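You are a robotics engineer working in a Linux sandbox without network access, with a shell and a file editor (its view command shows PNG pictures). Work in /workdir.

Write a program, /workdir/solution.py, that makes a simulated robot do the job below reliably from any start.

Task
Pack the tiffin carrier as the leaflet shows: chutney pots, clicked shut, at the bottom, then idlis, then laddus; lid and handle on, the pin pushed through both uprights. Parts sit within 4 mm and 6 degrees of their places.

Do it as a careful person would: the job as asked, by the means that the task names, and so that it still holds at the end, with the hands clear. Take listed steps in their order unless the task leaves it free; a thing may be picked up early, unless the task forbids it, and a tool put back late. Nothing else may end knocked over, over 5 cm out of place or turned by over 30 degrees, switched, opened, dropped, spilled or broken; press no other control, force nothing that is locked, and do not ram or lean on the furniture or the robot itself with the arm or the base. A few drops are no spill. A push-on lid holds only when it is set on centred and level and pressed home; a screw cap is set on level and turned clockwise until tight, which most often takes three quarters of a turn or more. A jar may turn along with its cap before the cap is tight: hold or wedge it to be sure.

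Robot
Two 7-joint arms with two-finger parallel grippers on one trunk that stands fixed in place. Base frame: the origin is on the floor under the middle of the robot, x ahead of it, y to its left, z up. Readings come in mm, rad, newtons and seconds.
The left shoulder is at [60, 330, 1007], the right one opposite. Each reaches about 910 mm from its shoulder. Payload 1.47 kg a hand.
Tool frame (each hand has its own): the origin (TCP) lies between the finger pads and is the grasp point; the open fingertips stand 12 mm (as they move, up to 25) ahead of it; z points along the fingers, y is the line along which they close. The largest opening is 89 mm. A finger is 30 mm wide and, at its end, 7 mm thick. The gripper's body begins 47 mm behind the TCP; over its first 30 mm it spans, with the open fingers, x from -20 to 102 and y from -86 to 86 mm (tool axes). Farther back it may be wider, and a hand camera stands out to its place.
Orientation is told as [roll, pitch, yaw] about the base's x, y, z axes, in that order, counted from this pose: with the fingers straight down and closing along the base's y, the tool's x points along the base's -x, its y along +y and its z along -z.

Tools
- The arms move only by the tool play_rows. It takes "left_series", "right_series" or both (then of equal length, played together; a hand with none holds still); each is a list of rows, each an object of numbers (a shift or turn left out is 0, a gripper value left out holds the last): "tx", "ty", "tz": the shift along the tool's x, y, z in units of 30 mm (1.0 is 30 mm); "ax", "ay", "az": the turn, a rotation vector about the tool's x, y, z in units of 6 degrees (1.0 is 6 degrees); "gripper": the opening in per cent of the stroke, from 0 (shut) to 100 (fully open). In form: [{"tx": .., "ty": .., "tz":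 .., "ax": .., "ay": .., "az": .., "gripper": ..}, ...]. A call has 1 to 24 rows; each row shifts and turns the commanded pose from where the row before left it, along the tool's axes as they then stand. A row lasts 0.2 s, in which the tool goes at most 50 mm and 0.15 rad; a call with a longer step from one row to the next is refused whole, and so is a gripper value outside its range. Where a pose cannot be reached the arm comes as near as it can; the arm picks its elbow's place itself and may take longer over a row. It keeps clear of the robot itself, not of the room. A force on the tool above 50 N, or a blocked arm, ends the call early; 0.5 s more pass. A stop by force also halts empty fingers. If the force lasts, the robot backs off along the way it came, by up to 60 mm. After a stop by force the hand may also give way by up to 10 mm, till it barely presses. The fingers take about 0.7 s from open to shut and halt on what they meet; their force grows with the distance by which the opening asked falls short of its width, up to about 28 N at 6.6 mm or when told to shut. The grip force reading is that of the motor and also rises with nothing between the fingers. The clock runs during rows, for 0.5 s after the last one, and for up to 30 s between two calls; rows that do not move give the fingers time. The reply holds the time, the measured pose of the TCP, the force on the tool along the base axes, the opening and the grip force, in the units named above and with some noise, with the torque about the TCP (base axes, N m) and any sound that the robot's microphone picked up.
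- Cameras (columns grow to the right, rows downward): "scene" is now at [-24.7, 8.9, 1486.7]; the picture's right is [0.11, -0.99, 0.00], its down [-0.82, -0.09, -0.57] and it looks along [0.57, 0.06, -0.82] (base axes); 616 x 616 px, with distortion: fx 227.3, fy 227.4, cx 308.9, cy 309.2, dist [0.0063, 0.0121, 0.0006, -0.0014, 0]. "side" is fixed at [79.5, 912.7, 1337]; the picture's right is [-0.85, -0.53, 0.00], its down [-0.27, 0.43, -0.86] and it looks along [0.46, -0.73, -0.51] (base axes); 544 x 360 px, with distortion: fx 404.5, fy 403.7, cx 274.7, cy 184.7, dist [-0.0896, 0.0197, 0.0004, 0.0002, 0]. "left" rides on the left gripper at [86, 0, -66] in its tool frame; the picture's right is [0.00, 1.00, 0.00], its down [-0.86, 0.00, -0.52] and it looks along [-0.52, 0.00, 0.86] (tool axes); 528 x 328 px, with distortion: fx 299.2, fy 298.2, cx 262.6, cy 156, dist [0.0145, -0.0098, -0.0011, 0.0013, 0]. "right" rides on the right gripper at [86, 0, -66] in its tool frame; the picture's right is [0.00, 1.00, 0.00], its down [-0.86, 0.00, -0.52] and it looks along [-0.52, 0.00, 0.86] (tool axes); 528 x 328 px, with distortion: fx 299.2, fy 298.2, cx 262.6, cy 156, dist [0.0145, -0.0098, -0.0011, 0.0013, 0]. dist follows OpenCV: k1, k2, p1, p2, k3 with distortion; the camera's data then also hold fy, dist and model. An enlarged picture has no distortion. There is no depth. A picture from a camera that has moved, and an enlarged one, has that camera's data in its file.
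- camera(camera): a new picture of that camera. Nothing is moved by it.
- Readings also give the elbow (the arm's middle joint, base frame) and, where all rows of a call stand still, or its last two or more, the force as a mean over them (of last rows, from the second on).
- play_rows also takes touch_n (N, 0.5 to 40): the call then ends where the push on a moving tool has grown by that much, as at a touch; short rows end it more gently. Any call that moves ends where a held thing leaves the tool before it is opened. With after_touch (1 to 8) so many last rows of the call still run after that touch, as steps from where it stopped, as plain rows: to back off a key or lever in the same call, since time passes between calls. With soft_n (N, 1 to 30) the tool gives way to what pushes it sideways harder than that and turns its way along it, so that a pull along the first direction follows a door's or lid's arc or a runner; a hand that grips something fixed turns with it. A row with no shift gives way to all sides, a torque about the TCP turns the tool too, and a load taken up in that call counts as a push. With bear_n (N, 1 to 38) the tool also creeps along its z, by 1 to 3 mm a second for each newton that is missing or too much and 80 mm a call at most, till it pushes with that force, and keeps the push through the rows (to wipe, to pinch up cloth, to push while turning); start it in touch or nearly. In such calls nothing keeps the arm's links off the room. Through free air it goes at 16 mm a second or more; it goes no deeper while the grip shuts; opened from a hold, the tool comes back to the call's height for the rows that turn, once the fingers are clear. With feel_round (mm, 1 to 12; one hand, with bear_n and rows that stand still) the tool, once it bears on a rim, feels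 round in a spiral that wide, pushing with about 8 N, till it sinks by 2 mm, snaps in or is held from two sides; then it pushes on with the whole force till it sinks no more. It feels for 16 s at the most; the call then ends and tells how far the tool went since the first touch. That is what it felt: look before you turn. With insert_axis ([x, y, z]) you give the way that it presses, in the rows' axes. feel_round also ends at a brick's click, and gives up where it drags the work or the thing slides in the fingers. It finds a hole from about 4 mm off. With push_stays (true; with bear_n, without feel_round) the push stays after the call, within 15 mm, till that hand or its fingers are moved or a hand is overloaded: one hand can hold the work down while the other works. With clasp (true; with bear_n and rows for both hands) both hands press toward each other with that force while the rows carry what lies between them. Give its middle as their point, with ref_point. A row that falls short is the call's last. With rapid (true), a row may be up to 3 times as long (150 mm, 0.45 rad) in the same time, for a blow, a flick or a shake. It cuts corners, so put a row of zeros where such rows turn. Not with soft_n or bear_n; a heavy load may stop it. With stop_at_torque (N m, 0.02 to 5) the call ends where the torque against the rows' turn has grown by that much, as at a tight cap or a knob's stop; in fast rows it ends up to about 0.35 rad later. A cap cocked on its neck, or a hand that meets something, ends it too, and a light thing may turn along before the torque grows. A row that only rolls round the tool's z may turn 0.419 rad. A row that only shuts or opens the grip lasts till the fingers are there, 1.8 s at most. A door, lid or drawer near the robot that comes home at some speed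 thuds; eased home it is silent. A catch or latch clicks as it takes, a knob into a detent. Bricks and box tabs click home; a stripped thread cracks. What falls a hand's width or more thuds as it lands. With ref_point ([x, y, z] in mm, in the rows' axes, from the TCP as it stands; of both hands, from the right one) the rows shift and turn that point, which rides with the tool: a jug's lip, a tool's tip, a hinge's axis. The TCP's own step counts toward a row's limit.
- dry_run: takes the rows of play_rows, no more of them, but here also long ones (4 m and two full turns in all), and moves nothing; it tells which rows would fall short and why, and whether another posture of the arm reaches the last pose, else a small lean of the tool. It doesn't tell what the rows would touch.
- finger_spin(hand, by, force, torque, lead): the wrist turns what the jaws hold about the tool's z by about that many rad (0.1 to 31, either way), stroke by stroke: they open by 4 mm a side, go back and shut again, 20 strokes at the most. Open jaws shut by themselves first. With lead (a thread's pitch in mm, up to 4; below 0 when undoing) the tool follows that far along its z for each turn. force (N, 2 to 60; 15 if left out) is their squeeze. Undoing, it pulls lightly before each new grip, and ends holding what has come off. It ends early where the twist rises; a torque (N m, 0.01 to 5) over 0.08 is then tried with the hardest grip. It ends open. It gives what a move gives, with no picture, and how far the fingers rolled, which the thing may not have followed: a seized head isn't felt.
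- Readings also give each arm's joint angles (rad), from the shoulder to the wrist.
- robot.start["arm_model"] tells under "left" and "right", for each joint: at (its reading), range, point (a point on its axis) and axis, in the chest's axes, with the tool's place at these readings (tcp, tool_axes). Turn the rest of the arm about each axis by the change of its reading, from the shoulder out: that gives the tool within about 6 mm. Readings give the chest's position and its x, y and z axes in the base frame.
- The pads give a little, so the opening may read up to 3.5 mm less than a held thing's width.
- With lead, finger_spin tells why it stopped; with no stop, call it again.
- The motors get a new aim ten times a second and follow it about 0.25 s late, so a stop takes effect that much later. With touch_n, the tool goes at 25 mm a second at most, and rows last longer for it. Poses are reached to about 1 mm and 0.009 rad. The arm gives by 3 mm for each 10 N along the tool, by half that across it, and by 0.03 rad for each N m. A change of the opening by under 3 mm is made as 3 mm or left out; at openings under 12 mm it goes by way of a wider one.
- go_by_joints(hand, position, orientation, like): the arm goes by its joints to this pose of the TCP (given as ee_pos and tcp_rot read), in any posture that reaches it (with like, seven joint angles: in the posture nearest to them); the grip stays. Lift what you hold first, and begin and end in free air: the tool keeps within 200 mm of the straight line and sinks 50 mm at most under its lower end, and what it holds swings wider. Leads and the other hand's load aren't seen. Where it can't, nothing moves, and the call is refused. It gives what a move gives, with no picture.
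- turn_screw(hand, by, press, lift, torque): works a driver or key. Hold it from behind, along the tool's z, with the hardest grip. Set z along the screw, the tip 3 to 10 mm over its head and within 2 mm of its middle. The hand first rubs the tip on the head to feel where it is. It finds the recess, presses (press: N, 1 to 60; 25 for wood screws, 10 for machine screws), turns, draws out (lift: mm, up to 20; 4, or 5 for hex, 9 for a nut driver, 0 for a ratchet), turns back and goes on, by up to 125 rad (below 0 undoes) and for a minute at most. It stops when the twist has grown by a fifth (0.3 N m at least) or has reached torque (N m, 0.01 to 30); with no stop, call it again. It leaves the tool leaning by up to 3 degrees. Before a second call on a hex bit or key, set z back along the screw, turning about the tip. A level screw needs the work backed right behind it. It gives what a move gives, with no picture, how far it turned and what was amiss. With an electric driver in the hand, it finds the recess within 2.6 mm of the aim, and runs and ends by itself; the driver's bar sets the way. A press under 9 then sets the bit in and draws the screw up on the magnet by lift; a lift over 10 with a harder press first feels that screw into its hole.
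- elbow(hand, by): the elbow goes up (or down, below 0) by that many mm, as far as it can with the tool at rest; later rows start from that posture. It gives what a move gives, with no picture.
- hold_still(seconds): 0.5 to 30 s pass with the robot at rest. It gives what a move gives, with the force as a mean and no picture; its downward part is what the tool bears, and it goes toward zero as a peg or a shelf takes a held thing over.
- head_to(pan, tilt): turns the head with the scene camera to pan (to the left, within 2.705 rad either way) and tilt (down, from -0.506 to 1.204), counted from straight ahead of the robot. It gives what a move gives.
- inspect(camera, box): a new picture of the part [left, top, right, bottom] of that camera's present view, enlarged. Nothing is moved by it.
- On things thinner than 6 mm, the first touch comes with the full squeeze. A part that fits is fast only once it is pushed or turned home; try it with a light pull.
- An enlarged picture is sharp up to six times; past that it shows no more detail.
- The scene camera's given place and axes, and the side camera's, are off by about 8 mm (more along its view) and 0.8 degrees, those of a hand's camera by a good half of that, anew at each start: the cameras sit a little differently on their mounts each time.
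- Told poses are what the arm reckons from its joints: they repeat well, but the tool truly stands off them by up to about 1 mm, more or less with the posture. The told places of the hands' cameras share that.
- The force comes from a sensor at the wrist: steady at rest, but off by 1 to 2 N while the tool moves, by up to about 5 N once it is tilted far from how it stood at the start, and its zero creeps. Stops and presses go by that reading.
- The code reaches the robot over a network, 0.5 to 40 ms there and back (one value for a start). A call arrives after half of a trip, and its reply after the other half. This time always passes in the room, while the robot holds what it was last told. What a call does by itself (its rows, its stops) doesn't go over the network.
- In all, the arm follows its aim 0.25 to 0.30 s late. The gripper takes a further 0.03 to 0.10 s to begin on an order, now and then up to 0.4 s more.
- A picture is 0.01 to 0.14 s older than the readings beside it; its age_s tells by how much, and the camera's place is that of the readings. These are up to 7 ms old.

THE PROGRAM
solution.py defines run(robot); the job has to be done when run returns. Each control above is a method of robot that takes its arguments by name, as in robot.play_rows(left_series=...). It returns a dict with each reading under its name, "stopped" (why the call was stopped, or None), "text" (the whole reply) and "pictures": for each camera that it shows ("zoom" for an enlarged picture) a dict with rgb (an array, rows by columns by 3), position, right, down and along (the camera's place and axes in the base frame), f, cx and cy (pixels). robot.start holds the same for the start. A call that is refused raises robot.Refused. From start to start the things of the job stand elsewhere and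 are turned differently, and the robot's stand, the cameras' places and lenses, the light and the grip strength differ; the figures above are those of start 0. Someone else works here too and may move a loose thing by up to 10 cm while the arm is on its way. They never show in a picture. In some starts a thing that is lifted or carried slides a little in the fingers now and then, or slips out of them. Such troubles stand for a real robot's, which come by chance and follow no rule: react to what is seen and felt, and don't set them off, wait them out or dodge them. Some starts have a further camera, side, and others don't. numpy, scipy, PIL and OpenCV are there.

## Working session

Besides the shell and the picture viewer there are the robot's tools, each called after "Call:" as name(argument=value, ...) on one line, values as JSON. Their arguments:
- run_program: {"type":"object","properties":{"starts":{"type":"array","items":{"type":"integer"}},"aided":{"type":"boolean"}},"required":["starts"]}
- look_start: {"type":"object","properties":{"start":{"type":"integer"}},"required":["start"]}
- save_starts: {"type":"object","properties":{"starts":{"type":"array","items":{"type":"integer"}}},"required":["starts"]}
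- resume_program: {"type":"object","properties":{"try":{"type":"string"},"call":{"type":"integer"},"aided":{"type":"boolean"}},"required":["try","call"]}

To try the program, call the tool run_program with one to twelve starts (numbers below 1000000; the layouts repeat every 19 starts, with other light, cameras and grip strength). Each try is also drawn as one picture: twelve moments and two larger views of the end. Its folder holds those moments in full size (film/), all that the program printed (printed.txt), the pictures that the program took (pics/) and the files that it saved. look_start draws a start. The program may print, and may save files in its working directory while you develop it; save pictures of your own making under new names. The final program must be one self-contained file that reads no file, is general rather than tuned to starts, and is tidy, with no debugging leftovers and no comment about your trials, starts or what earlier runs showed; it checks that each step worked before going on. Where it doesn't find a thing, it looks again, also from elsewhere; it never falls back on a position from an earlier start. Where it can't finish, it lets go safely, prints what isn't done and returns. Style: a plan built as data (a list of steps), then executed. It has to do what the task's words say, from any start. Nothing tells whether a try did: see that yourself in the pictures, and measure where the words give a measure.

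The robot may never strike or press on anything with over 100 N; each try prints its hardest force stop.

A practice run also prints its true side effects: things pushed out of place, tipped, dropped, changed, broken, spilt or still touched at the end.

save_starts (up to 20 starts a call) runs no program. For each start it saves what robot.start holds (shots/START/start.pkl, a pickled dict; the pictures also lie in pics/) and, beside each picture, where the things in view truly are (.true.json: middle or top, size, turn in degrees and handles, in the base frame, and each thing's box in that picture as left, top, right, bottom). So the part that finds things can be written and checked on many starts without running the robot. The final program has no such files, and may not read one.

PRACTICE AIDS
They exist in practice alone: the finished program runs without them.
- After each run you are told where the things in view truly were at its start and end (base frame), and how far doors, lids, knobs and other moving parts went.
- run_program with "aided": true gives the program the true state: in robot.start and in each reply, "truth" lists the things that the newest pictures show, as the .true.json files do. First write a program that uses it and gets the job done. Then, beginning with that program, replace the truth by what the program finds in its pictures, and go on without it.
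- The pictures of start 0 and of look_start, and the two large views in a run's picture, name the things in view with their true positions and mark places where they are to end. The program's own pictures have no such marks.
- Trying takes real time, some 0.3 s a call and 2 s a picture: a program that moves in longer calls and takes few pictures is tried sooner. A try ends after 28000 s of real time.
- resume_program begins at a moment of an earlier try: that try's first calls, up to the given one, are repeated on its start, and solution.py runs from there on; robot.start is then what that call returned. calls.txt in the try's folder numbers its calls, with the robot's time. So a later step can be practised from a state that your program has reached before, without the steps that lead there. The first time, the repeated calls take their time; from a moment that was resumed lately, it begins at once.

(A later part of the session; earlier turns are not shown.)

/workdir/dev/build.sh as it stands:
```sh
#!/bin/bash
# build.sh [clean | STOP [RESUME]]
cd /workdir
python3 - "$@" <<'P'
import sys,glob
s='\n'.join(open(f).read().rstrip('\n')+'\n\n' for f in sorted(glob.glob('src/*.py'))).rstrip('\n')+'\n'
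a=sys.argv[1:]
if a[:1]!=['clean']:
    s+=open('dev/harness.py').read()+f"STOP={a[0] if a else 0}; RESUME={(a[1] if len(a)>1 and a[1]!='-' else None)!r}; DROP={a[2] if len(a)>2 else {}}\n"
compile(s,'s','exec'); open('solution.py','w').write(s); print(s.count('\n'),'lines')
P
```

```bash
cd /workdir; sed -n 1,200p src/d_scan.py; sed -n 95,135p src/b_shapes.py; sed -n 225,320p src/b_shapes.py
```

```text
# ---------------------------------------------------------------- finding things

@dataclass(eq=False)
class Thing:
    kind: str
    pose: Pose
    packed: bool = False                       # it is part of the carrier
    checked: bool = False                      # it has been seen to sit in its place there
    shut: bool = False                         # a pot whose cap has clicked

    @property
    def solids(self):
        return [self.pose(cloud) for cloud in SOLIDS[self.kind]]

    @property
    def footprint(self):
        return cv2.convexHull(np.vstack(self.solids)[:, :2].astype(np.float32))

    def gap_to(self, place):
        """How far a place lies outside of the thing, seen from above."""
        return -cv2.pointPolygonTest(self.footprint, (float(place[0]), float(place[1])), True)


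@dataclass(frozen=True)
class Sign:
    """The patch of colour that gives a kind of thing away."""
    colour: str
    half_size: tuple                           # a radius, or half a length and half a width
    height: float
    count: int = 1                             # how many such things there are
    yaws: tuple = (0,)                         # how the patch may be turned
    doubt: tuple = (8.0, 0.0)                  # how far off (mm, degrees) the patch may tell the pose
    origin: tuple = (0, 0, 0)                  # the thing's origin, from the table under the patch
    sure: float = 0.5                          # the share of its outline that has to lie on edges


SIGNS = {
    "leaflet": Sign("pale", (16, LEAFLET[1]), 0, yaws=tuple(range(-30, 31, 3)), doubt=(10, 4),
                    origin=(-16, 0, 0), sure=0.4),
    "tray": Sign("tray", TRAY[:2], TRAY[2], yaws=tuple(range(0, 180, 6)), doubt=(8, 4), sure=0.2),
    "tin": Sign("pale", (56,), TIN_HEIGHT, 3, doubt=(12, 90)),
    "lid": Sign("pale", (58,), 6, doubt=(12, 0), sure=0.55),
    "frame": Sign("pale", (60,), FRAME_FLOOR, doubt=(12, 90), sure=0.55),
    "cap": Sign("cap", (25,), 5, 3),
    "laddu": Sign("laddu", (19,), 21, 3, origin=(0, 0, TRAY_FLOOR)),
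    "idli": Sign("pale", (24,), 16, 3, origin=(0, 0, TRAY_FLOOR), sure=0.65),
    "handle": Sign("black", (30, 10), BAR_HEIGHT, yaws=tuple(range(0, 180, 10)), doubt=(21, 12), sure=0.45),
    "pot": Sign("pot", (20,), POT_HEIGHT, 3, doubt=(5, 0), sure=0.25),
    "pin": Sign("black", (9,), 16, doubt=(9, 180), origin=(0, 0, 16), sure=0.5),
    "upturned pot": Sign("pale", (POT_FOOT,), POT_HEIGHT, 0, sure=0.52),
    "tipped pot": Sign("pale", (15,), 40, 0, doubt=(12, 180), sure=0.48),
    "tipped handle": Sign("black", (30, 10), 12, 0, yaws=tuple(range(0, 180, 10)), doubt=(9, 180), sure=0.6),
}


def colour_chart(views, chart, colour, z):
    """Where that colour lies at height z, and where any of the views sees."""
    seen = np.array([view.from_above(chart, z, view.clear) for view in views])
    found = np.array([view.from_above(chart, z, view.coloured(colour)) for view in views])
    return found.sum(0) / (seen.sum(0) + 1e-3) * seen.max(0), seen.max(0)


def table_top(views, z):
    """The corners of the table's top, as far as the views show it."""
    chart = Chart([100, -900], [1000, 900], 4.0)
    green = (colour_chart(views, chart, "table", z)[0] > 0.5).astype(np.uint8)
    patches = cv2.findContours(cv2.morphologyEx(green, cv2.MORPH_OPEN, disc_kernel(2)),
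                               cv2.RETR_EXTERNAL, cv2.CHAIN_APPROX_NONE)[0]
    if not patches:
        raise Trouble("the table is not in sight")
    hull = cv2.convexHull(max(patches, key=cv2.contourArea))
    return chart.place(hull[:, 0], z)


def patches(views, sign, top, most):
    """Poses over the table at which a patch of the sign's colour and shape shows, the best first."""
    chart, z = Chart(top.min(0) - 40, top.max(0) + 40, 2.0 if min(sign.half_size) < 15 else 3.0), top[0, 2]
    found, seen = colour_chart(views, chart, sign.colour, z + sign.height)
    ticks = chart.scale * np.arange(-(n := int(np.linalg.norm(sign.half_size) / chart.scale) + 5), n + 1)
    cells, scores = np.dstack(np.meshgrid(ticks, ticks)), []
    for yaw in sign.yaws:
        flat = np.abs(cells @ turned(yaw)[:2, :2])
        outside = (np.linalg.norm(flat, axis=-1, keepdims=True) if len(sign.half_size) == 1 else flat) - sign.half_size
        inner, outer = (cv2.filter2D(found, -1, kernel) / np.maximum(cv2.filter2D(seen, -1, kernel), 0.6 * kernel.sum())
                        for kernel in (np.float32(outside.max(-1) < 0), np.float32(np.abs(outside.max(-1) - 7) < 5)))
        scores.append(inner - 0.7 * outer)
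    corners = np.int32((top[:, :2] - chart.low) / chart.scale)
    over_table = cv2.fillConvexPoly(np.zeros(chart.shape, np.uint8), corners, 1)
    away_from_ends = cv2.erode(over_table, np.ones((1 + 2 * int(sign.height / chart.scale), 1)))
    best, poses = np.max(scores, 0) * away_from_ends, []
    while len(poses) < most and best.max() > 0.2:
        row, column = np.unravel_index(best.argmax(), best.shape)
        yaw = sign.yaws[np.argmax([score[row, column] for score in scores])]
        poses.append(standing(chart.place([column, row], z), yaw) * Pose(sign.origin))
        cv2.circle(best, (int(column), int(row)), int(1.3 * max(sign.half_size) / chart.scale), 0, -1)
    return poses


def best_view(views, points):
    return max(views, key=lambda view: view.shows(points).mean() / view.grain(points.mean(0)) ** 0.2)


def colour_share(views, kind, pose):
    """How much of the thing's telling patch has its colour, as far as it is in view."""
    sign = SIGNS[kind]
    spots = pose(0.6 * square(1.0, 0.25) * [sign.half_size[0], sign.half_size[-1], 0] + sign.height * UP - sign.origin)
    coloured = sum(sample(view.coloured(sign.colour), view.pixels(spots)).sum() for view in views)
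    return (coloured + 1) / (sum(view.shows(spots).sum() for view in views) + 1)


def centre(views, outline, pose, reach):
    """Fits a round outline that lies within reach of that pose, at its height; in doubt it has not moved."""
    view, step = best_view(views, pose(outline(1e4 * UP)[:, :3])), float(np.clip(reach / 5, 1.5, 3.0))
    shifts = square(reach, step)
    found = search(view, outline, [pose], shifts[np.linalg.norm(shifts, axis=1) < reach + 4.0], step)
    found = search(view, outline, [found], square(step, step / 3), step / 3)
    near, far = (fit(views, outline, start, UNTURNED, step / 1.5) for start in (pose, found))
    return near if near[1] > far[1] - 0.045 and near[2] > 0.5 * far[2] else far


def locate(views, kind, pose, reach, turn):
    """Measures a thing that lies within reach (mm) and turn (degrees) of that pose; also returns how sure that is."""
    outline, view = OUTLINES[kind], best_view(views, pose(np.vstack(SOLIDS[kind])[::10]))
    step = float(np.clip(reach / 5, 1.5, 3.0))
    if kind in ROUND:
        pose, support, share = centre(views, outline, pose, reach)
    elif kind in TWO_PARTS:
        pose, support, _ = centre(views, TWO_PARTS[kind][0], pose, reach)
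        if support < 0.4:
            return pose, 0.0
        pose, support, share = fit(views, outline, search(view, TWO_PARTS[kind][1], spun(pose, turn)), ON_TABLE, 1.5)
    else:
        pose = search(view, outline, spun(pose, turn), square(reach, step), step)
        pose, support, share = fit(views, outline, pose, ON_TABLE)
    return pose, support * min(1.0, 4 * share * len(views), 4 * colour_share(views, kind, pose))


def in_fingers(view, kind, pose, pivot):
    """Measures a held thing, which may have slid or have turned about the pivot's y; also returns how sure that is."""
    outline, freedom = OUTLINES[kind], np.array([3, 1, 3, {"tin": 1, "handle": 4}.get(kind, 0), 8, kind not in ROUND])
    turns = [pivot * Pose([0, 0, 0], turned(pitch=pitch, roll=roll)) * pivot.inverse() * pose
             for pitch in range(-24, 25, 4) for roll in ((-4, 0, 4) if kind == "handle" else (0,))]
    far = search(view, outline, turns, square(9.0, 1.5, [pivot.R[:, 0], UP]))
    unmoved, near, far = (fit([view], outline, start, free, 1.5, 0.4, pivot) for start, free in (
        (pose, freedom * (1, 1, 0, 1, kind not in SMALL, 1)), (pose, freedom), (far, freedom)))
    moved = far if far[1] > near[1] + 0.05 else near
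    slight = (moved[0] * pose.inverse())(pivot.p)[2] > pivot.p[2] - 2.0 and moved[0].angle_to(pose) < 3.0
    found, support, _ = unmoved if slight or moved[1] < unmoved[1] + (0.06 if kind in SMALL else 0.15) else moved
    return found, support * min(1.0, 4 * colour_share([view], kind, found))


def lying_pin(beside, above, pose):
    """Measures the pin from two sides; it may lie lower or higher than that pose, and tipped."""
    pose = search(above, shaft_outline, spun(pose, 6.0, 0.5), square(15.0, 0.75, [pose.R[:, 1]]), 0.75)
    pitches = [pose * Pose([0, 0, 0], turned(pitch=pitch)) for pitch in np.arange(-15, 15.1, 0.5)]
    pose = search(beside, shaft_outline, pitches, square(15.0, 0.75, [unit(above.camera.p - pose([75, 0, 0]))]), 0.75)
    pose = search(above, pin_outline, [pose], square(15.0, 0.75, [pose.R[:, 0]]), 0.75)
    pose, support, _ = fit([beside, above], pin_outline, pose, (3, 3, 3, 0, 3, 2), 1.5)
    if support < 0.4:
        raise Trouble("the pin is not seen clearly")
    return pose


def scan(views, top, wanted, known=()):
    """The things that the views show over top, besides the known ones; wanted tells how many of each kind."""
    def vacant(pose):
        return all(other.gap_to(pose.p) > 0 for other in [*known, *things]
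                   if other.kind != "tray" and (other.kind != "tin" or kind not in SMALL))

    def candidates(form):
        sign = SIGNS[form]
        guesses = patches(views, sign, top, count + (5 if sign.colour in ("pale", "black") else 1))
        located = (locate(views, form, guess, *sign.doubt) for guess in guesses if vacant(guess))
        return [(sureness - sign.sure, Thing(form, pose)) for pose, sureness in located if sureness > sign.sure]

    things = []
    for kind, count in wanted.items():
        found = [candidate for form in forms_of(kind) if count for candidate in candidates(form)]
        for _, thing in sorted(found, key=lambda candidate: -candidate[0]):
            if count and vacant(thing.pose):
                things.append(thing)
                count -= 1
                for view in views if kind == "leaflet" else ():
                    view.hide(thing.solids, 3.0)
    return things
    return drum(radius, first, last, 2.5)[:, ::-1] + z * UP


def block(low, high, spacing=4.0):
    """Points that fill a box."""
    axes = [np.linspace(a, b, int(abs(b - a) / spacing) + 2) for a, b in zip(low, high)]
    return np.stack(np.meshgrid(*axes), -1).reshape(-1, 3)


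def bun(radius, height, fullness):
    """Points on a round piece of food."""
    levels = [circle(1.0, np.sin(a), 0.17) * [np.cos(a) ** fullness, np.cos(a) ** fullness, 1]
              for a in np.linspace(-1.5, 1.5, 19)]
    return np.vstack(levels) * [radius, radius, height / 2] + height / 2 * UP


def lathe(*profile):
    """Points on a round thing whose profile runs through these radii and heights."""
    corners = np.array(profile, float)
    between = np.vstack([corners, (corners[1:] + corners[:-1]) / 2])
    return np.vstack([circle(radius, z, 3.0) for radius, z in between])


def rounded_rectangle(half_x, half_y, radius, z):
    angles = np.radians(np.arange(7.5, 360, 15))
    arcs = np.column_stack([np.cos(angles), np.sin(angles)])
    flat = np.sign(arcs) * [half_x - radius, half_y - radius] + radius * arcs
    return np.column_stack([flat, np.full(len(flat), z)])


def rim_outline(eye):
    return np.vstack([ring(TIN_OUTER - 0.3, TIN_HEIGHT), facing(ring(TIN_INNER - 0.2, TIN_HEIGHT, 0.7), eye),
                      facing(ring(TIN_INNER - 0.2, TIN_HEIGHT - 0.9, 0.7), eye, -1)])


def lug_outline(eye):
    plates = [slab([[sx * 58.5, y, 24], [sx * 67, y, 24], [sx * 67, y, 40], [sx * 58.5, y, 40]], [0, 1.6, 0], eye)
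              for sx in (-1, 1) for y in (-11.0, 9.4)]
    samples = beside_drum(np.vstack(plates), eye, TIN_OUTER, TIN_HEIGHT)
    return samples[(samples[:, 2] > 39.9) | (np.abs(samples[:, 0]) > 66.9)]

    return carried(lying, np.vstack(parts))


def tipped_handle_outline(eye):
    lying = FALLEN["tipped handle"][1]
    eye = lying.inverse()(eye)
    plate = slab([[-69, -15, 0], [69, -15, 0], [69, 15, 0], [-69, 15, 0]], [0, 0, 3], eye, 0.6)
    return carried(lying, np.vstack([plate[plate[:, 1] < 14.0], contour(SOLIDS["handle"][1], eye)]))


def silhouette(kind):
    return lambda eye: contour(SOLIDS[kind][0], eye)


SOLIDS = {
    "frame": [drum(FRAME_DISC, 0, FRAME_FLOOR)]
    + [block([x - 1.5, -8, 0], [x + 1.5, 8, FRAME_HEIGHT]) for x in (-UPRIGHT, UPRIGHT)],
    "tin": [np.vstack([drum(TIN_OUTER, 0, TIN_HEIGHT),
                       *(circle(TIN_INNER, z, 1.3) for z in np.arange(8, TIN_HEIGHT + 1, 4))])]
    + [block([x, -11, 24], [x + 8, 11, 40]) for x in (-67, 59)],
    "pot": [np.vstack([drum(POT_RADIUS, 24, POT_HEIGHT, 2.0), drum(POT_RADIUS, 3.5, 20), circle(POT_FOOT, 0)])],
    "cap": [drum(CAP_RADIUS, 0, CAP_HEIGHT - 1.0, 2.0)],
    "idli": [lathe((16.6, 0), (23.4, 6.5), (23.6, 14), (21.5, 17.7), (11.2, 22.9))],
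    "laddu": [bun(LADDU_RADIUS, LADDU_HEIGHT, 0.76)],
    "lid": [np.vstack([drum(LID_RADIUS, 0, 6), circle(42, 9, 5)]), drum(KNOB_RADIUS, 10, LID_HEIGHT)],
    "handle": [block([-69, -15, 0], [69, 15, 3]), roller(BAR_RADIUS, -29, 29, BAR_HEIGHT)]
    + [block([x - 2, -12, 3], [x + 2, 12, BAR_HEIGHT]) for x in (-44, 44)],
    "pin": [roller(7.6, -PIN_KNOB, PIN_KNOB),
            np.vstack([roller(2.3, PIN_KNOB, PIN_TIP - 4), roller(0.6, PIN_TIP - 0.1, PIN_TIP)])],
    "tray": [tray_outline(None)[:, :3]],
    "wall": [block([-400, 0, 0], [400, 0, WALL_HEIGHT], 12.0)],
    "leaflet": [block([0, -1, 0], [1, 1, 0], 0.04) @ [LEAFLET * [1, 0, 1], LEAFLET * [0, 1, 0], [0, 0, 0]]],
}
FALLEN = {                                     # how a thing may lie after a fall: its kind, and its pose then
    "upturned pot": ("pot", Pose([0, 0, POT_HEIGHT], turned(pitch=180))),
    "tipped pot": ("pot", Pose([-POT_HEIGHT / 2, 0, POT_RADIUS], turned(pitch=90))),
    "tipped handle": ("handle", Pose([0, -48.6, 15.1], turned(roll=-97))),
}
SOLIDS.update({form: [pose(cloud) for cloud in SOLIDS[kind]] for form, (kind, pose) in FALLEN.items()})
OUTLINES = {
    "frame": frame_outline, "tin": tin_outline, "pot": pot_outline, "cap": cap_outline,
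    "idli": silhouette("idli"), "laddu": silhouette("laddu"), "lid": lid_outline, "handle": handle_outline,
    "pin": pin_outline, "tray": tray_outline, "leaflet": leaflet_outline,
    "upturned pot": upturned_pot_outline, "tipped pot": tipped_pot_outline, "tipped handle": tipped_handle_outline,
}
TWO_PARTS = {"tin": (rim_outline, lug_outline), "frame": (disc_outline, upright_outline)}
FOOD = ("idli", "laddu")
SMALL = ("pot", "cap", *FOOD)
ROUND = (*SMALL, "lid", "upturned pot")


def forms_of(kind):
    """The kind itself, and the ways in which it may lie after a fall."""
    return [kind, *(form for form, (upright, _) in FALLEN.items() if upright == kind)]


def finger_boxes(opening):
    """The moving parts of the gripper in the tool frame, each as its lowest and highest corner."""
    half, tip = opening / 2, tip_ahead(opening)
    parts = [(15.5, half, half + 6.7, tip - 40, tip), (8, half, half + 14, tip - 40, tip - 7),
             (14, half - 4, half + 17, tip - 56, tip - 38), (10, half, half + 28, tip - 66, tip - 52),
             (6, half, half + 46, tip - 84, tip - 62)]
    return np.array([[[-x, min(side * y0, side * y1), z0], [x, max(side * y0, side * y1), z1]]
                     for x, y0, y1, z0, z1 in parts for side in (-1, 1)])


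BODY_BOXES = np.array([                        # the rest of the hand: body, flange, camera, its stalk, cable box
    [[-24, -52, -70], [29.5, 52, -49]], [[-27, -50, -90], [31, 50, -70]], [[-32, -48, -115], [33.5, 48, -90]],
    [[-38, -46, -290], [38, 46, -115]], [[72, -15, -104], [110, 15, -65]], [[33, -12, -130], [85, 12, -88]],
    [[-59, -16, -120], [-33, 16, -83]]])


def finger_outline(opening):
    """The silhouette of the two fingertips, as their own camera sees it."""
    half, tip = opening / 2, tip_ahead(opening)

    def plate(half_x, radius, end, y0, y1):
        flat = rounded_rectangle(half_x, 30.0, radius, 0.0)
        return np.vstack([np.column_stack([flat[:, 0], np.full(len(flat), y), flat[:, 1] + end - 30])
                          for y in (y0, y1)])

    def outline(eye):
        rows = []
        for side in (-1, 1):
            rubber = contour(plate(15.0, 3.0, tip - 1, side * half, side * (half + 1.5)), eye)
            metal = contour(plate(16.0, 4.0, tip, side * (half + 1.5), side * (half + 6.5)), eye)
            rows.append(rubber[(np.abs(rubber[:, 1]) < half + 0.1) & (rubber[:, 2] > tip - 25)])
            rows.append(metal[(np.abs(metal[:, 1]) > half + 1.6) & (metal[:, 2] > tip - 14)])
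        return np.vstack(rows)

    return outline
```

```bash
cd /workdir; cp solution.py /tmp/final_068.py; cp solution.py dev/final_068.py; dev/build.sh 0
```

```text
2590 lines
```

Call:
run_program(starts=[142,143,144,145,146,147,148,149,150,151,152,153], aided=true)

```text
start 142: the program ran to its end; ended at 963 s after 612 calls; force stops 0; side effects: none; picture: runs/069_start142/film.png
truly, at the start (base frame, mm): tiffin carrier frame middle [702.0, 71.0, 830.0], turned 145.0 degrees; tiffin tin middle [776.0, 262.0, 764.0], turned 26.0 degrees; tiffin tin middle [677.0, 455.0, 764.0], turned -18.0 degrees; tiffin tin middle [490.0, 483.0, 764.0], turned -35.0 degrees; green chutney pot middle [628.0, 235.0, 755.0], turned -39.0 degrees; small idli middle [750.0, -92.0, 755.0], turned -99.0 degrees; boondi laddu middle [677.0, -85.0, 761.0], turned -99.0 degrees; green chutney pot middle [555.0, 158.0, 755.0], turned -94.0 degrees; small idli middle [738.0, -168.0, 755.0], turned -99.0 degrees; boondi laddu middle [666.0, -156.0, 761.0], turned -99.0 degrees; green chutney pot middle [525.0, 54.0, 755.0], turned -114.0 degrees; small idli middle [726.0, -244.0, 755.0], turned -99.0 degrees; boondi laddu middle [655.0, -227.0, 761.0], turned -99.0 degrees; tiffin lid middle [521.0, -54.0, 749.0], turned -87.0 degrees; tiffin handle middle [555.0, -278.0, 769.0], turned 103.0 degrees; tiffin locking pin middle [474.0, -225.0, 756.0], turned 177.0 degrees
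truly, at the end (base frame, mm): tiffin carrier frame middle [504.0, 137.0, 830.0], turned 90.0 degrees; tiffin tin middle [505.0, 135.0, 768.0], turned 90.0 degrees; tiffin tin middle [504.0, 136.0, 856.0], turned 89.0 degrees; tiffin tin middle [505.0, 135.0, 812.0], turned -90.0 degrees; green chutney pot middle [493.0, 110.0, 763.0], turned 60.0 degrees; small idli middle [490.0, 161.0, 803.0], turned 12.0 degrees; boondi laddu middle [492.0, 158.0, 854.0], turned -75.0 degrees; green chutney pot middle [536.0, 135.0, 763.0], turned 170.0 degrees; small idli middle [534.0, 135.0, 803.0], turned -109.0 degrees; boondi laddu middle [528.0, 136.0, 854.0], turned 108.0 degrees; green chutney pot middle [491.0, 161.0, 763.0], turned -165.0 degrees; small idli middle [490.0, 111.0, 803.0], turned 168.0 degrees; boondi laddu middle [493.0, 116.0, 854.0], turned -12.0 degrees; tiffin lid middle [504.0, 136.0, 884.0], turned 92.0 degrees; tiffin handle middle [504.0, 137.0, 923.0], turned -91.0 degrees; tiffin locking pin middle [504.0, 128.0, 901.0], turned 179.0 degrees
click on cap 3: the cap is not seen to sit in its place
The carrier is packed.

start 143: the program ran to its end; ended at 958 s after 626 calls; force stops 0; side effects: none; picture: runs/069_start143/film.png
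truly, at the start (base frame, mm): tiffin carrier frame middle [687.0, 104.0, 830.0], turned 72.0 degrees; tiffin tin middle [665.0, 265.0, 764.0], turned 174.0 degrees; tiffin tin middle [679.0, 433.0, 764.0], turned -24.0 degrees; tiffin tin middle [478.0, 418.0, 764.0], turned 89.0 degrees; green chutney pot middle [535.0, 266.0, 755.0], turned 14.0 degrees; small idli middle [726.0, -93.0, 755.0], turned -81.0 degrees; boondi laddu middle [655.0, -109.0, 761.0], turned -81.0 degrees; green chutney pot middle [529.0, 188.0, 755.0], turned -85.0 degrees; small idli middle [739.0, -169.0, 755.0], turned -81.0 degrees; boondi laddu middle [667.0, -180.0, 761.0], turned -81.0 degrees; green chutney pot middle [519.0, 76.0, 755.0], turned -16.0 degrees; small idli middle [751.0, -244.0, 755.0], turned -81.0 degrees; boondi laddu middle [678.0, -251.0, 761.0], turned -81.0 degrees; tiffin lid middle [485.0, -50.0, 749.0], turned -90.0 degrees; tiffin handle middle [549.0, -198.0, 769.0], turned -73.0 degrees; tiffin locking pin middle [426.0, -251.0, 756.0], turned 178.0 degrees
truly, at the end (base frame, mm): tiffin carrier frame middle [530.0, 96.0, 830.0], turned 90.0 degrees; tiffin tin middle [530.0, 96.0, 768.0], turned 90.0 degrees; tiffin tin middle [529.0, 97.0, 856.0], turned -90.0 degrees; tiffin tin middle [530.0, 97.0, 812.0], turned 89.0 degrees; green chutney pot middle [515.0, 70.0, 763.0], turned 80.0 degrees; small idli middle [515.0, 124.0, 803.0], turned 12.0 degrees; boondi laddu middle [518.0, 118.0, 854.0], turned -112.0 degrees; green chutney pot middle [560.0, 96.0, 763.0], turned 56.0 degrees; small idli middle [560.0, 97.0, 803.0], turned -73.0 degrees; boondi laddu middle [553.0, 96.0, 854.0], turned -109.0 degrees; green chutney pot middle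 [514.0, 122.0, 763.0], turned -27.0 degrees; small idli middle [516.0, 71.0, 803.0], turned -157.0 degrees; boondi laddu middle [517.0, 75.0, 854.0], turned 96.0 degrees; tiffin lid middle [530.0, 97.0, 884.0], turned 90.0 degrees; tiffin handle middle [530.0, 97.0, 923.0], turned 89.0 degrees; tiffin locking pin middle [530.0, 87.0, 901.0], turned 179.0 degrees
click on cap 1: the fingers did not close on the cap
The carrier is packed.

start 144: the program ran to its end; ended at 987 s after 624 calls; force stops 0; side effects: none; picture: runs/069_start144/film.png
truly, at the start (base frame, mm): tiffin carrier frame middle [739.0, 13.0, 830.0], turned 96.0 degrees; tiffin tin middle [698.0, 204.0, 764.0], turned -87.0 degrees; tiffin tin middle [716.0, 405.0, 764.0], turned -168.0 degrees; tiffin tin middle [524.0, 457.0, 764.0], turned -148.0 degrees; green chutney pot middle [569.0, 96.0, 755.0], turned 11.0 degrees; small idli middle [743.0, -163.0, 755.0], turned -105.0 degrees; boondi laddu middle [671.0, -150.0, 761.0], turned -105.0 degrees; green chutney pot middle [528.0, 170.0, 755.0], turned -105.0 degrees; small idli middle [724.0, -238.0, 755.0], turned -105.0 degrees; boondi laddu middle [653.0, -219.0, 761.0], turned -105.0 degrees; green chutney pot middle [500.0, 32.0, 755.0], turned -178.0 degrees; small idli middle [704.0, -312.0, 755.0], turned -105.0 degrees; boondi laddu middle [635.0, -289.0, 761.0], turned -105.0 degrees; tiffin lid middle [465.0, -98.0, 749.0], turned -14.0 degrees; tiffin handle middle [521.0, -308.0, 769.0], turned -56.0 degrees; tiffin locking pin middle [402.0, -286.0, 756.0], turned 179.0 degrees
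truly, at the end (base frame, mm): tiffin carrier frame middle [598.0, -7.0, 830.0], turned 91.0 degrees; tiffin tin middle [600.0, -8.0, 768.0], turned -89.0 degrees; tiffin tin middle [598.0, -6.0, 812.0], turned 92.0 degrees; tiffin tin middle [599.0, -8.0, 856.0], turned 91.0 degrees; green chutney pot middle [584.0, 18.0, 763.0], turned -125.0 degrees; small idli middle [584.0, 19.0, 803.0], turned 49.0 degrees; boondi laddu middle [586.0, 13.0, 854.0], turned -74.0 degrees; green chutney pot middle [586.0, -34.0, 763.0], turned -29.0 degrees; small idli middle [629.0, -5.0, 803.0], turned -71.0 degrees; boondi laddu middle [623.0, -7.0, 854.0], turned -107.0 degrees; green chutney pot middle [629.0, -7.0, 763.0], turned -78.0 degrees; small idli middle [585.0, -32.0, 803.0], turned -156.0 degrees; boondi laddu middle [587.0, -28.0, 854.0], turned -11.0 degrees; tiffin lid middle [598.0, -7.0, 884.0], turned 168.0 degrees; tiffin handle middle [599.0, -7.0, 923.0], turned 91.0 degrees; tiffin locking pin middle [599.0, -14.0, 901.0], turned -179.0 degrees
pack pot 2: the pot is not where it was
The carrier is packed.

start 145: the program ran to its end; ended at 935 s after 616 calls; force stops 0; side effects: none; picture: runs/069_start145/film.png
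truly, at the start (base frame, mm): tiffin carrier frame middle [630.0, 70.0, 830.0], turned -146.0 degrees; tiffin tin middle [567.0, 284.0, 764.0], turned -113.0 degrees; tiffin tin middle [584.0, 496.0, 764.0], turned 80.0 degrees; tiffin tin middle [394.0, 473.0, 764.0], turned -120.0 degrees; green chutney pot middle [351.0, 296.0, 755.0], turned 29.0 degrees; small idli middle [595.0, -68.0, 755.0], turned -90.0 degrees; boondi laddu middle [522.0, -73.0, 761.0], turned -90.0 degrees; green chutney pot middle [448.0, 187.0, 755.0], turned -177.0 degrees; small idli middle [595.0, -145.0, 755.0], turned -90.0 degrees; boondi laddu middle [522.0, -145.0, 761.0], turned -90.0 degrees; green chutney pot middle [385.0, 104.0, 755.0], turned -89.0 degrees; small idli middle [595.0, -222.0, 755.0], turned -90.0 degrees; boondi laddu middle [522.0, -217.0, 761.0], turned -90.0 degrees; tiffin lid middle [347.0, -30.0, 749.0], turned -9.0 degrees; tiffin handle middle [509.0, -365.0, 769.0], turned -45.0 degrees; tiffin locking pin middle [334.0, -216.0, 756.0], turned -154.0 degrees
truly, at the end (base frame, mm): tiffin carrier frame middle [541.0, 66.0, 830.0], turned -89.0 degrees; tiffin tin middle [541.0, 66.0, 768.0], turned -90.0 degrees; tiffin tin middle [541.0, 66.0, 812.0], turned 92.0 degrees; tiffin tin middle [540.0, 65.0, 856.0], turned -89.0 degrees; green chutney pot middle [528.0, 41.0, 763.0], turned 90.0 degrees; small idli middle [526.0, 91.0, 803.0], turned -131.0 degrees; boondi laddu middle [529.0, 86.0, 854.0], turned -74.0 degrees; green chutney pot middle [527.0, 92.0, 763.0], turned 138.0 degrees; small idli middle [571.0, 66.0, 803.0], turned -71.0 degrees; boondi laddu middle [565.0, 66.0, 854.0], turned -107.0 degrees; green chutney pot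 middle [571.0, 66.0, 763.0], turned 77.0 degrees; small idli middle [527.0, 41.0, 803.0], turned -47.0 degrees; boondi laddu middle [529.0, 45.0, 854.0], turned -47.0 degrees; tiffin lid middle [541.0, 66.0, 884.0], turned 37.0 degrees; tiffin handle middle [541.0, 66.0, 923.0], turned 91.0 degrees; tiffin locking pin middle [541.0, 58.0, 901.0], turned -180.0 degrees
The carrier is packed.

start 146: the program ran to its end; ended at 955 s after 622 calls; force stops 0; side effects: none; picture: runs/069_start146/film.png
truly, at the start (base frame, mm): tiffin carrier frame middle [707.0, 138.0, 830.0], turned -126.0 degrees; tiffin tin middle [707.0, 322.0, 764.0], turned 85.0 degrees; tiffin tin middle [781.0, 550.0, 764.0], turned 24.0 degrees; tiffin tin middle [560.0, 529.0, 764.0], turned 9.0 degrees; green chutney pot middle [569.0, 280.0, 755.0], turned -150.0 degrees; small idli middle [725.0, -12.0, 755.0], turned -86.0 degrees; boondi laddu middle [653.0, -23.0, 761.0], turned -86.0 degrees; green chutney pot middle [559.0, 198.0, 755.0], turned 10.0 degrees; small idli middle [731.0, -89.0, 755.0], turned -86.0 degrees; boondi laddu middle [658.0, -94.0, 761.0], turned -86.0 degrees; green chutney pot middle [566.0, 127.0, 755.0], turned 162.0 degrees; small idli middle [737.0, -166.0, 755.0], turned -86.0 degrees; boondi laddu middle [664.0, -166.0, 761.0], turned -86.0 degrees; tiffin lid middle [504.0, 10.0, 749.0], turned -80.0 degrees; tiffin handle middle [641.0, -297.0, 769.0], turned 167.0 degrees; tiffin locking pin middle [488.0, -159.0, 756.0], turned 155.0 degrees
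truly, at the end (base frame, mm): tiffin carrier frame middle [482.0, 163.0, 830.0], turned -90.0 degrees; tiffin tin middle [482.0, 162.0, 768.0], turned 90.0 degrees; tiffin tin middle [482.0, 163.0, 856.0], turned -90.0 degrees; tiffin tin middle [482.0, 162.0, 812.0], turned -90.0 degrees; green chutney pot middle [468.0, 135.0, 763.0], turned -80.0 degrees; small idli middle [467.0, 187.0, 803.0], turned 12.0 degrees; boondi laddu middle [470.0, 184.0, 854.0], turned -3.0 degrees; green chutney pot middle [512.0, 161.0, 763.0], turned -99.0 degrees; small idli middle [511.0, 162.0, 803.0], turned -108.0 degrees; boondi laddu middle [507.0, 163.0, 854.0], turned -108.0 degrees; green chutney pot middle [467.0, 188.0, 763.0], turned 127.0 degrees; small idli middle [467.0, 136.0, 803.0], turned 96.0 degrees; boondi laddu middle [470.0, 143.0, 854.0], turned -120.0 degrees; tiffin lid middle [483.0, 163.0, 884.0], turned 146.0 degrees; tiffin handle middle [481.0, 163.0, 923.0], turned -90.0 degrees; tiffin locking pin middle [481.0, 154.0, 901.0], turned -180.0 degrees
stand the frame within reach: the carrier is not where it was
The carrier is packed.

start 147: the program ran to its end; ended at 1084 s after 668 calls; force stops 0; side effects: none; picture: runs/069_start147/film.png
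truly, at the start (base frame, mm): tiffin carrier frame middle [576.0, 129.0, 830.0], turned -75.0 degrees; tiffin tin middle [577.0, 343.0, 764.0], turned -99.0 degrees; tiffin tin middle [555.0, 596.0, 764.0], turned 164.0 degrees; tiffin tin middle [371.0, 510.0, 764.0], turned 28.0 degrees; green chutney pot middle [460.0, 331.0, 755.0], turned -88.0 degrees; small idli middle [609.0, -51.0, 755.0], turned -103.0 degrees; boondi laddu middle [537.0, -40.0, 761.0], turned -103.0 degrees; green chutney pot middle [422.0, 248.0, 755.0], turned -173.0 degrees; small idli middle [592.0, -126.0, 755.0], turned -103.0 degrees; boondi laddu middle [521.0, -110.0, 761.0], turned -103.0 degrees; green chutney pot middle [434.0, 144.0, 755.0], turned 99.0 degrees; small idli middle [575.0, -201.0, 755.0], turned -103.0 degrees; boondi laddu middle [505.0, -180.0, 761.0], turned -103.0 degrees; tiffin lid middle [372.0, -3.0, 749.0], turned -92.0 degrees; tiffin handle middle [533.0, -312.0, 769.0], turned 154.0 degrees; tiffin locking pin middle [341.0, -201.0, 756.0], turned -164.0 degrees
truly, at the end (base frame, mm): tiffin carrier frame middle [531.0, 94.0, 830.0], turned -92.0 degrees; tiffin tin middle [531.0, 95.0, 768.0], turned -92.0 degrees; tiffin tin middle [531.0, 93.0, 856.0], turned 87.0 degrees; tiffin tin middle [530.0, 93.0, 812.0], turned -92.0 degrees; green chutney pot middle [561.0, 94.0, 763.0], turned 132.0 degrees; small idli middle [518.0, 119.0, 803.0], turned 118.0 degrees; boondi laddu middle [520.0, 115.0, 854.0], turned -134.0 degrees; green chutney pot middle [518.0, 122.0, 763.0], turned -179.0 degrees; small idli middle [561.0, 93.0, 803.0], turned -74.0 degrees; boondi laddu middle [555.0, 93.0, 854.0], turned -110.0 degrees; green chutney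 pot middle [515.0, 70.0, 763.0], turned 50.0 degrees; small idli middle [515.0, 69.0, 803.0], turned -50.0 degrees; boondi laddu middle [518.0, 73.0, 854.0], turned -50.0 degrees; tiffin lid middle [532.0, 94.0, 884.0], turned 144.0 degrees; tiffin handle middle [532.0, 93.0, 923.0], turned -92.0 degrees; tiffin locking pin middle [530.0, 85.0, 901.0], turned 177.0 degrees
pack pot 1: the pot slipped from the fingers
pack pot 1: the pot slid in the fingers
pack pot 3: the left hand was stopped on its way: stopped in row 8 (left hand): the held thing left the tool; the commanded pose is now the measured one
The carrier is packed.

start 148: the program ran to its end; ended at 998 s after 639 calls; force stops 0; side effects: none; picture: runs/069_start148/film.png
truly, at the start (base frame, mm): tiffin carrier frame middle [614.0, -26.0, 830.0], turned 3.0 degrees; tiffin tin middle [583.0, 146.0, 764.0], turned -7.0 degrees; tiffin tin middle [666.0, 336.0, 764.0], turned -120.0 degrees; tiffin tin middle [331.0, 359.0, 764.0], turned -99.0 degrees; green chutney pot middle [444.0, 152.0, 755.0], turned 97.0 degrees; small idli middle [587.0, -161.0, 755.0], turned -95.0 degrees; boondi laddu middle [514.0, -160.0, 761.0], turned -95.0 degrees; green chutney pot middle [353.0, 81.0, 755.0], turned -100.0 degrees; small idli middle [581.0, -238.0, 755.0], turned -95.0 degrees; boondi laddu middle [508.0, -232.0, 761.0], turned -95.0 degrees; green chutney pot middle [446.0, -18.0, 755.0], turned -158.0 degrees; small idli middle [574.0, -315.0, 755.0], turned -95.0 degrees; boondi laddu middle [502.0, -304.0, 761.0], turned -95.0 degrees; tiffin lid middle [376.0, -138.0, 749.0], turned -80.0 degrees; tiffin handle middle [449.0, -468.0, 769.0], turned 167.0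 degrees; tiffin locking pin middle [411.0, -326.0, 756.0], turned 160.0 degrees
truly, at the end (base frame, mm): tiffin carrier frame middle [585.0, -3.0, 830.0], turned 90.0 degrees; tiffin tin middle [586.0, -2.0, 768.0], turned 90.0 degrees; tiffin tin middle [585.0, -3.0, 812.0], turned -89.0 degrees; tiffin tin middle [585.0, -5.0, 856.0], turned 90.0 degrees; green chutney pot middle [616.0, -3.0, 763.0], turned -107.0 degrees; small idli middle [571.0, 22.0, 803.0], turned -131.0 degrees; boondi laddu middle [573.0, 17.0, 854.0], turned -167.0 degrees; green chutney pot middle [572.0, -28.0, 763.0], turned -93.0 degrees; small idli middle [615.0, -3.0, 803.0], turned -72.0 degrees; boondi laddu middle [610.0, -4.0, 854.0], turned -108.0 degrees; green chutney pot middle [571.0, 22.0, 763.0], turned 103.0 degrees; small idli middle [571.0, -28.0, 803.0], turned -47.0 degrees; boondi laddu middle [573.0, -25.0, 854.0], turned -11.0 degrees; tiffin lid middle [585.0, -3.0, 884.0], turned 115.0 degrees; tiffin handle middle [586.0, -3.0, 923.0], turned -90.0 degrees; tiffin locking pin middle [585.0, -12.0, 901.0], turned 180.0 degrees
stand the frame within reach: the carrier is not where it was
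The carrier is packed.

start 149: the program ran to its end; ended at 1160 s after 731 calls; force stops 0; side effects: none; picture: runs/069_start149/film.png
truly, at the start (base frame, mm): tiffin carrier frame middle [669.0, 78.0, 830.0], turned 7.0 degrees; tiffin tin middle [717.0, 233.0, 764.0], turned -9.0 degrees; tiffin tin middle [707.0, 480.0, 764.0], turned -171.0 degrees; tiffin tin middle [505.0, 421.0, 764.0], turned -92.0 degrees; green chutney pot middle [580.0, 298.0, 755.0], turned 115.0 degrees; small idli middle [719.0, -68.0, 755.0], turned -86.0 degrees; boondi laddu middle [646.0, -78.0, 761.0], turned -86.0 degrees; green chutney pot middle [589.0, 204.0, 755.0], turned -127.0 degrees; small idli middle [724.0, -145.0, 755.0], turned -86.0 degrees; boondi laddu middle [652.0, -150.0, 761.0], turned -86.0 degrees; green chutney pot middle [552.0, 121.0, 755.0], turned -81.0 degrees; small idli middle [730.0, -221.0, 755.0], turned -86.0 degrees; boondi laddu middle [657.0, -222.0, 761.0], turned -86.0 degrees; tiffin lid middle [480.0, -28.0, 749.0], turned 78.0 degrees; tiffin handle middle [677.0, -357.0, 769.0], turned -9.0 degrees; tiffin locking pin middle [459.0, -242.0, 756.0], turned 165.0 degrees
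truly, at the end (base frame, mm): tiffin carrier frame middle [490.0, 123.0, 830.0], turned -90.0 degrees; tiffin tin middle [491.0, 122.0, 768.0], turned -90.0 degrees; tiffin tin middle [490.0, 123.0, 856.0], turned -91.0 degrees; tiffin tin middle [490.0, 122.0, 812.0], turned -90.0 degrees; green chutney pot middle [476.0, 96.0, 763.0], turned 109.0 degrees; small idli middle [475.0, 149.0, 803.0], turned -24.0 degrees; boondi laddu middle [478.0, 143.0, 854.0], turned -147.0 degrees; green chutney pot middle [521.0, 120.0, 763.0], turned 63.0 degrees; small idli middle [519.0, 122.0, 803.0], turned -73.0 degrees; boondi laddu middle [514.0, 123.0, 854.0], turned -108.0 degrees; green chutney pot middle [477.0, 147.0, 763.0], turned 33.0 degrees; small idli middle [475.0, 97.0, 803.0], turned -156.0 degrees; boondi laddu middle [478.0, 102.0, 854.0], turned -12.0 degrees; tiffin lid middle [490.0, 123.0, 884.0], turned -102.0 degrees; tiffin handle middle [490.0, 122.0, 923.0], turned 90.0 degrees; tiffin locking pin middle [490.0, 115.0, 901.0], turned 177.0 degrees
pack pot 1: the pot slid in the fingers
pack pot 2: the pot slid in the fingers
pack pot 3: the pot slid in the fingers
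put tin 2 in the frame: the left hand was stopped on its way: stopped in row 6 (left hand): the held thing left the tool; the commanded pose is now the measured one
The carrier is packed.

start 150: the program ran to its end; ended at 1023 s after 659 calls; force stops 0; side effects: none; picture: runs/069_start150/film.png
truly, at the start (base frame, mm): tiffin carrier frame middle [584.0, 36.0, 830.0], turned -158.0 degrees; tiffin tin middle [621.0, 204.0, 764.0], turned -1.0 degrees; tiffin tin middle [682.0, 435.0, 764.0], turned -11.0 degrees; tiffin tin middle [396.0, 383.0, 764.0], turned -29.0 degrees; green chutney pot middle [424.0, 234.0, 755.0], turned -145.0 degrees; small idli middle [601.0, -129.0, 755.0], turned -66.0 degrees; boondi laddu middle [536.0, -163.0, 761.0], turned -66.0 degrees; green chutney pot middle [365.0, 121.0, 755.0], turned -75.0 degrees; small idli middle [632.0, -199.0, 755.0], turned -66.0 degrees; boondi laddu middle [565.0, -229.0, 761.0], turned -66.0 degrees; green chutney pot middle [380.0, 45.0, 755.0], turned -84.0 degrees; small idli middle [662.0, -270.0, 755.0], turned -66.0 degrees; boondi laddu middle [594.0, -295.0, 761.0], turned -66.0 degrees; tiffin lid middle [362.0, -75.0, 749.0], turned -100.0 degrees; tiffin handle middle [282.0, -265.0, 769.0], turned 85.0 degrees; tiffin locking pin middle [419.0, -316.0, 756.0], turned 165.0 degrees
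truly, at the end (base frame, mm): tiffin carrier frame middle [586.0, 35.0, 830.0], turned -91.0 degrees; tiffin tin middle [586.0, 34.0, 768.0], turned -91.0 degrees; tiffin tin middle [586.0, 34.0, 856.0], turned -90.0 degrees; tiffin tin middle [586.0, 36.0, 812.0], turned 90.0 degrees; green chutney pot middle [572.0, 10.0, 763.0], turned -78.0 degrees; small idli middle [572.0, 60.0, 803.0], turned -132.0 degrees; boondi laddu middle [574.0, 56.0, 854.0], turned -149.0 degrees; green chutney pot middle [616.0, 34.0, 763.0], turned 99.0 degrees; small idli middle [615.0, 35.0, 803.0], turned -72.0 degrees; boondi laddu middle [610.0, 34.0, 854.0], turned -108.0 degrees; green chutney pot middle [572.0, 60.0, 763.0], turned 164.0 degrees; small idli middle [572.0, 10.0, 803.0], turned 96.0 degrees; boondi laddu middle [574.0, 14.0, 854.0], turned -12.0 degrees; tiffin lid middle [586.0, 35.0, 884.0], turned -40.0 degrees; tiffin handle middle [586.0, 36.0, 923.0], turned -90.0 degrees; tiffin locking pin middle [585.0, 27.0, 901.0], turned 179.0 degrees
pack laddu 1: the laddu slipped from the fingers
The carrier is packed.

start 151: the program ran to its end; ended at 917 s after 591 calls; force stops 0; side effects: none; picture: runs/069_start151/film.png
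truly, at the start (base frame, mm): tiffin carrier frame middle [518.0, 61.0, 830.0], turned -96.0 degrees; tiffin tin middle [571.0, 278.0, 764.0], turned -42.0 degrees; tiffin tin middle [594.0, 496.0, 764.0], turned -110.0 degrees; tiffin tin middle [373.0, 439.0, 764.0], turned 79.0 degrees; green chutney pot middle [427.0, 321.0, 755.0], turned -176.0 degrees; small idli middle [632.0, -108.0, 755.0], turned -113.0 degrees; boondi laddu middle [562.0, -85.0, 761.0], turned -113.0 degrees; green chutney pot middle [441.0, 204.0, 755.0], turned -95.0 degrees; small idli middle [602.0, -179.0, 755.0], turned -113.0 degrees; boondi laddu middle [535.0, -151.0, 761.0], turned -113.0 degrees; green chutney pot middle [402.0, 108.0, 755.0], turned -117.0 degrees; small idli middle [572.0, -250.0, 755.0], turned -113.0 degrees; boondi laddu middle [507.0, -217.0, 761.0], turned -113.0 degrees; tiffin lid middle [346.0, -31.0, 749.0], turned 91.0 degrees; tiffin handle middle [398.0, -286.0, 769.0], turned 82.0 degrees; tiffin locking pin middle [328.0, -232.0, 756.0], turned 177.0 degrees
truly, at the end (base frame, mm): tiffin carrier frame middle [518.0, 61.0, 830.0], turned -95.0 degrees; tiffin tin middle [518.0, 60.0, 768.0], turned -94.0 degrees; tiffin tin middle [518.0, 61.0, 856.0], turned -94.0 degrees; tiffin tin middle [519.0, 60.0, 812.0], turned 85.0 degrees; green chutney pot middle [501.0, 36.0, 763.0], turned -114.0 degrees; small idli middle [506.0, 87.0, 803.0], turned 79.0 degrees; boondi laddu middle [509.0, 83.0, 854.0], turned 115.0 degrees; green chutney pot middle [548.0, 56.0, 763.0], turned 147.0 degrees; small idli middle [548.0, 58.0, 803.0], turned -77.0 degrees; boondi laddu middle [543.0, 58.0, 854.0], turned -115.0 degrees; green chutney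 pot middle [505.0, 87.0, 763.0], turned -143.0 degrees; small idli middle [502.0, 37.0, 803.0], turned -53.0 degrees; boondi laddu middle [504.0, 41.0, 854.0], turned -53.0 degrees; tiffin lid middle [518.0, 61.0, 884.0], turned 131.0 degrees; tiffin handle middle [518.0, 62.0, 923.0], turned -95.0 degrees; tiffin locking pin middle [517.0, 54.0, 901.0], turned 175.0 degrees
The carrier is packed.

start 152: the program ran to its end; ended at 957 s after 634 calls; force stops 0; side effects: none; picture: runs/069_start152/film.png
truly, at the start (base frame, mm): tiffin carrier frame middle [632.0, 66.0, 830.0], turned -94.0 degrees; tiffin tin middle [727.0, 236.0, 764.0], turned -114.0 degrees; tiffin tin middle [700.0, 453.0, 764.0], turned -94.0 degrees; tiffin tin middle [532.0, 516.0, 764.0], turned 103.0 degrees; green chutney pot middle [510.0, 304.0, 755.0], turned 73.0 degrees; small idli middle [739.0, -88.0, 755.0], turned -74.0 degrees; boondi laddu middle [670.0, -113.0, 761.0], turned -74.0 degrees; green chutney pot middle [536.0, 184.0, 755.0], turned 71.0 degrees; small idli middle [760.0, -162.0, 755.0], turned -74.0 degrees; boondi laddu middle [690.0, -182.0, 761.0], turned -74.0 degrees; green chutney pot middle [498.0, 88.0, 755.0], turned -150.0 degrees; small idli middle [782.0, -236.0, 755.0], turned -74.0 degrees; boondi laddu middle [710.0, -251.0, 761.0], turned -74.0 degrees; tiffin lid middle [482.0, -44.0, 749.0], turned 0.0 degrees; tiffin handle middle [455.0, -383.0, 769.0], turned -8.0 degrees; tiffin locking pin middle [496.0, -232.0, 756.0], turned -169.0 degrees
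truly, at the end (base frame, mm): tiffin carrier frame middle [501.0, 111.0, 830.0], turned -90.0 degrees; tiffin tin middle [502.0, 112.0, 768.0], turned -90.0 degrees; tiffin tin middle [501.0, 112.0, 812.0], turned 90.0 degrees; tiffin tin middle [501.0, 111.0, 856.0], turned 89.0 degrees; green chutney pot middle [489.0, 87.0, 763.0], turned 132.0 degrees; small idli middle [487.0, 136.0, 803.0], turned 12.0 degrees; boondi laddu middle [489.0, 132.0, 854.0], turned -111.0 degrees; green chutney pot middle [532.0, 112.0, 763.0], turned -37.0 degrees; small idli middle [531.0, 112.0, 803.0], turned -72.0 degrees; boondi laddu middle [525.0, 111.0, 854.0], turned -108.0 degrees; green chutney pot middle [488.0, 137.0, 763.0], turned 179.0 degrees; small idli middle [488.0, 86.0, 803.0], turned 133.0 degrees; boondi laddu middle [489.0, 91.0, 854.0], turned 96.0 degrees; tiffin lid middle [502.0, 112.0, 884.0], turned -180.0 degrees; tiffin handle middle [502.0, 112.0, 923.0], turned 90.0 degrees; tiffin locking pin middle [501.0, 104.0, 901.0], turned -180.0 degrees
click on cap 2: the fingers did not close on the cap
The carrier is packed.

start 153: the program ran to its end; ended at 1077 s after 669 calls; force stops 0; side effects: none; picture: runs/069_start153/film.png
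truly, at the start (base frame, mm): tiffin carrier frame middle [677.0, 117.0, 830.0], turned 176.0 degrees; tiffin tin middle [738.0, 301.0, 764.0], turned 12.0 degrees; tiffin tin middle [786.0, 507.0, 764.0], turned -108.0 degrees; tiffin tin middle [521.0, 490.0, 764.0], turned 101.0 degrees; green chutney pot middle [598.0, 315.0, 755.0], turned -78.0 degrees; small idli middle [771.0, -41.0, 755.0], turned -82.0 degrees; boondi laddu middle [699.0, -56.0, 761.0], turned -82.0 degrees; green chutney pot middle [614.0, 233.0, 755.0], turned -58.0 degrees; small idli middle [781.0, -118.0, 755.0], turned -82.0 degrees; boondi laddu middle [709.0, -128.0, 761.0], turned -82.0 degrees; green chutney pot middle [544.0, 116.0, 755.0], turned 3.0 degrees; small idli middle [792.0, -194.0, 755.0], turned -82.0 degrees; boondi laddu middle [719.0, -199.0, 761.0], turned -82.0 degrees; tiffin lid middle [505.0, 9.0, 749.0], turned -96.0 degrees; tiffin handle middle [568.0, -282.0, 769.0], turned 106.0 degrees; tiffin locking pin middle [469.0, -177.0, 756.0], turned 168.0 degrees
truly, at the end (base frame, mm): tiffin carrier frame middle [628.0, 58.0, 830.0], turned 89.0 degrees; tiffin tin middle [627.0, 58.0, 768.0], turned 89.0 degrees; tiffin tin middle [628.0, 58.0, 856.0], turned -91.0 degrees; tiffin tin middle [628.0, 58.0, 812.0], turned -91.0 degrees; green chutney pot middle [612.0, 32.0, 763.0], turned -12.0 degrees; small idli middle [613.0, 84.0, 803.0], turned 11.0 degrees; boondi laddu middle [616.0, 80.0, 854.0], turned -39.0 degrees; green chutney pot middle [658.0, 56.0, 763.0], turned -173.0 degrees; small idli middle [658.0, 57.0, 803.0], turned 107.0 degrees; boondi laddu middle [652.0, 58.0, 854.0], turned -107.0 degrees; green chutney pot middle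 [614.0, 84.0, 763.0], turned -171.0 degrees; small idli middle [613.0, 34.0, 803.0], turned -12.0 degrees; boondi laddu middle [615.0, 38.0, 854.0], turned 2.0 degrees; tiffin lid middle [628.0, 58.0, 884.0], turned 113.0 degrees; tiffin handle middle [628.0, 58.0, 923.0], turned -91.0 degrees; tiffin locking pin middle [627.0, 50.0, 901.0], turned 179.0 degrees
The carrier is packed.
```

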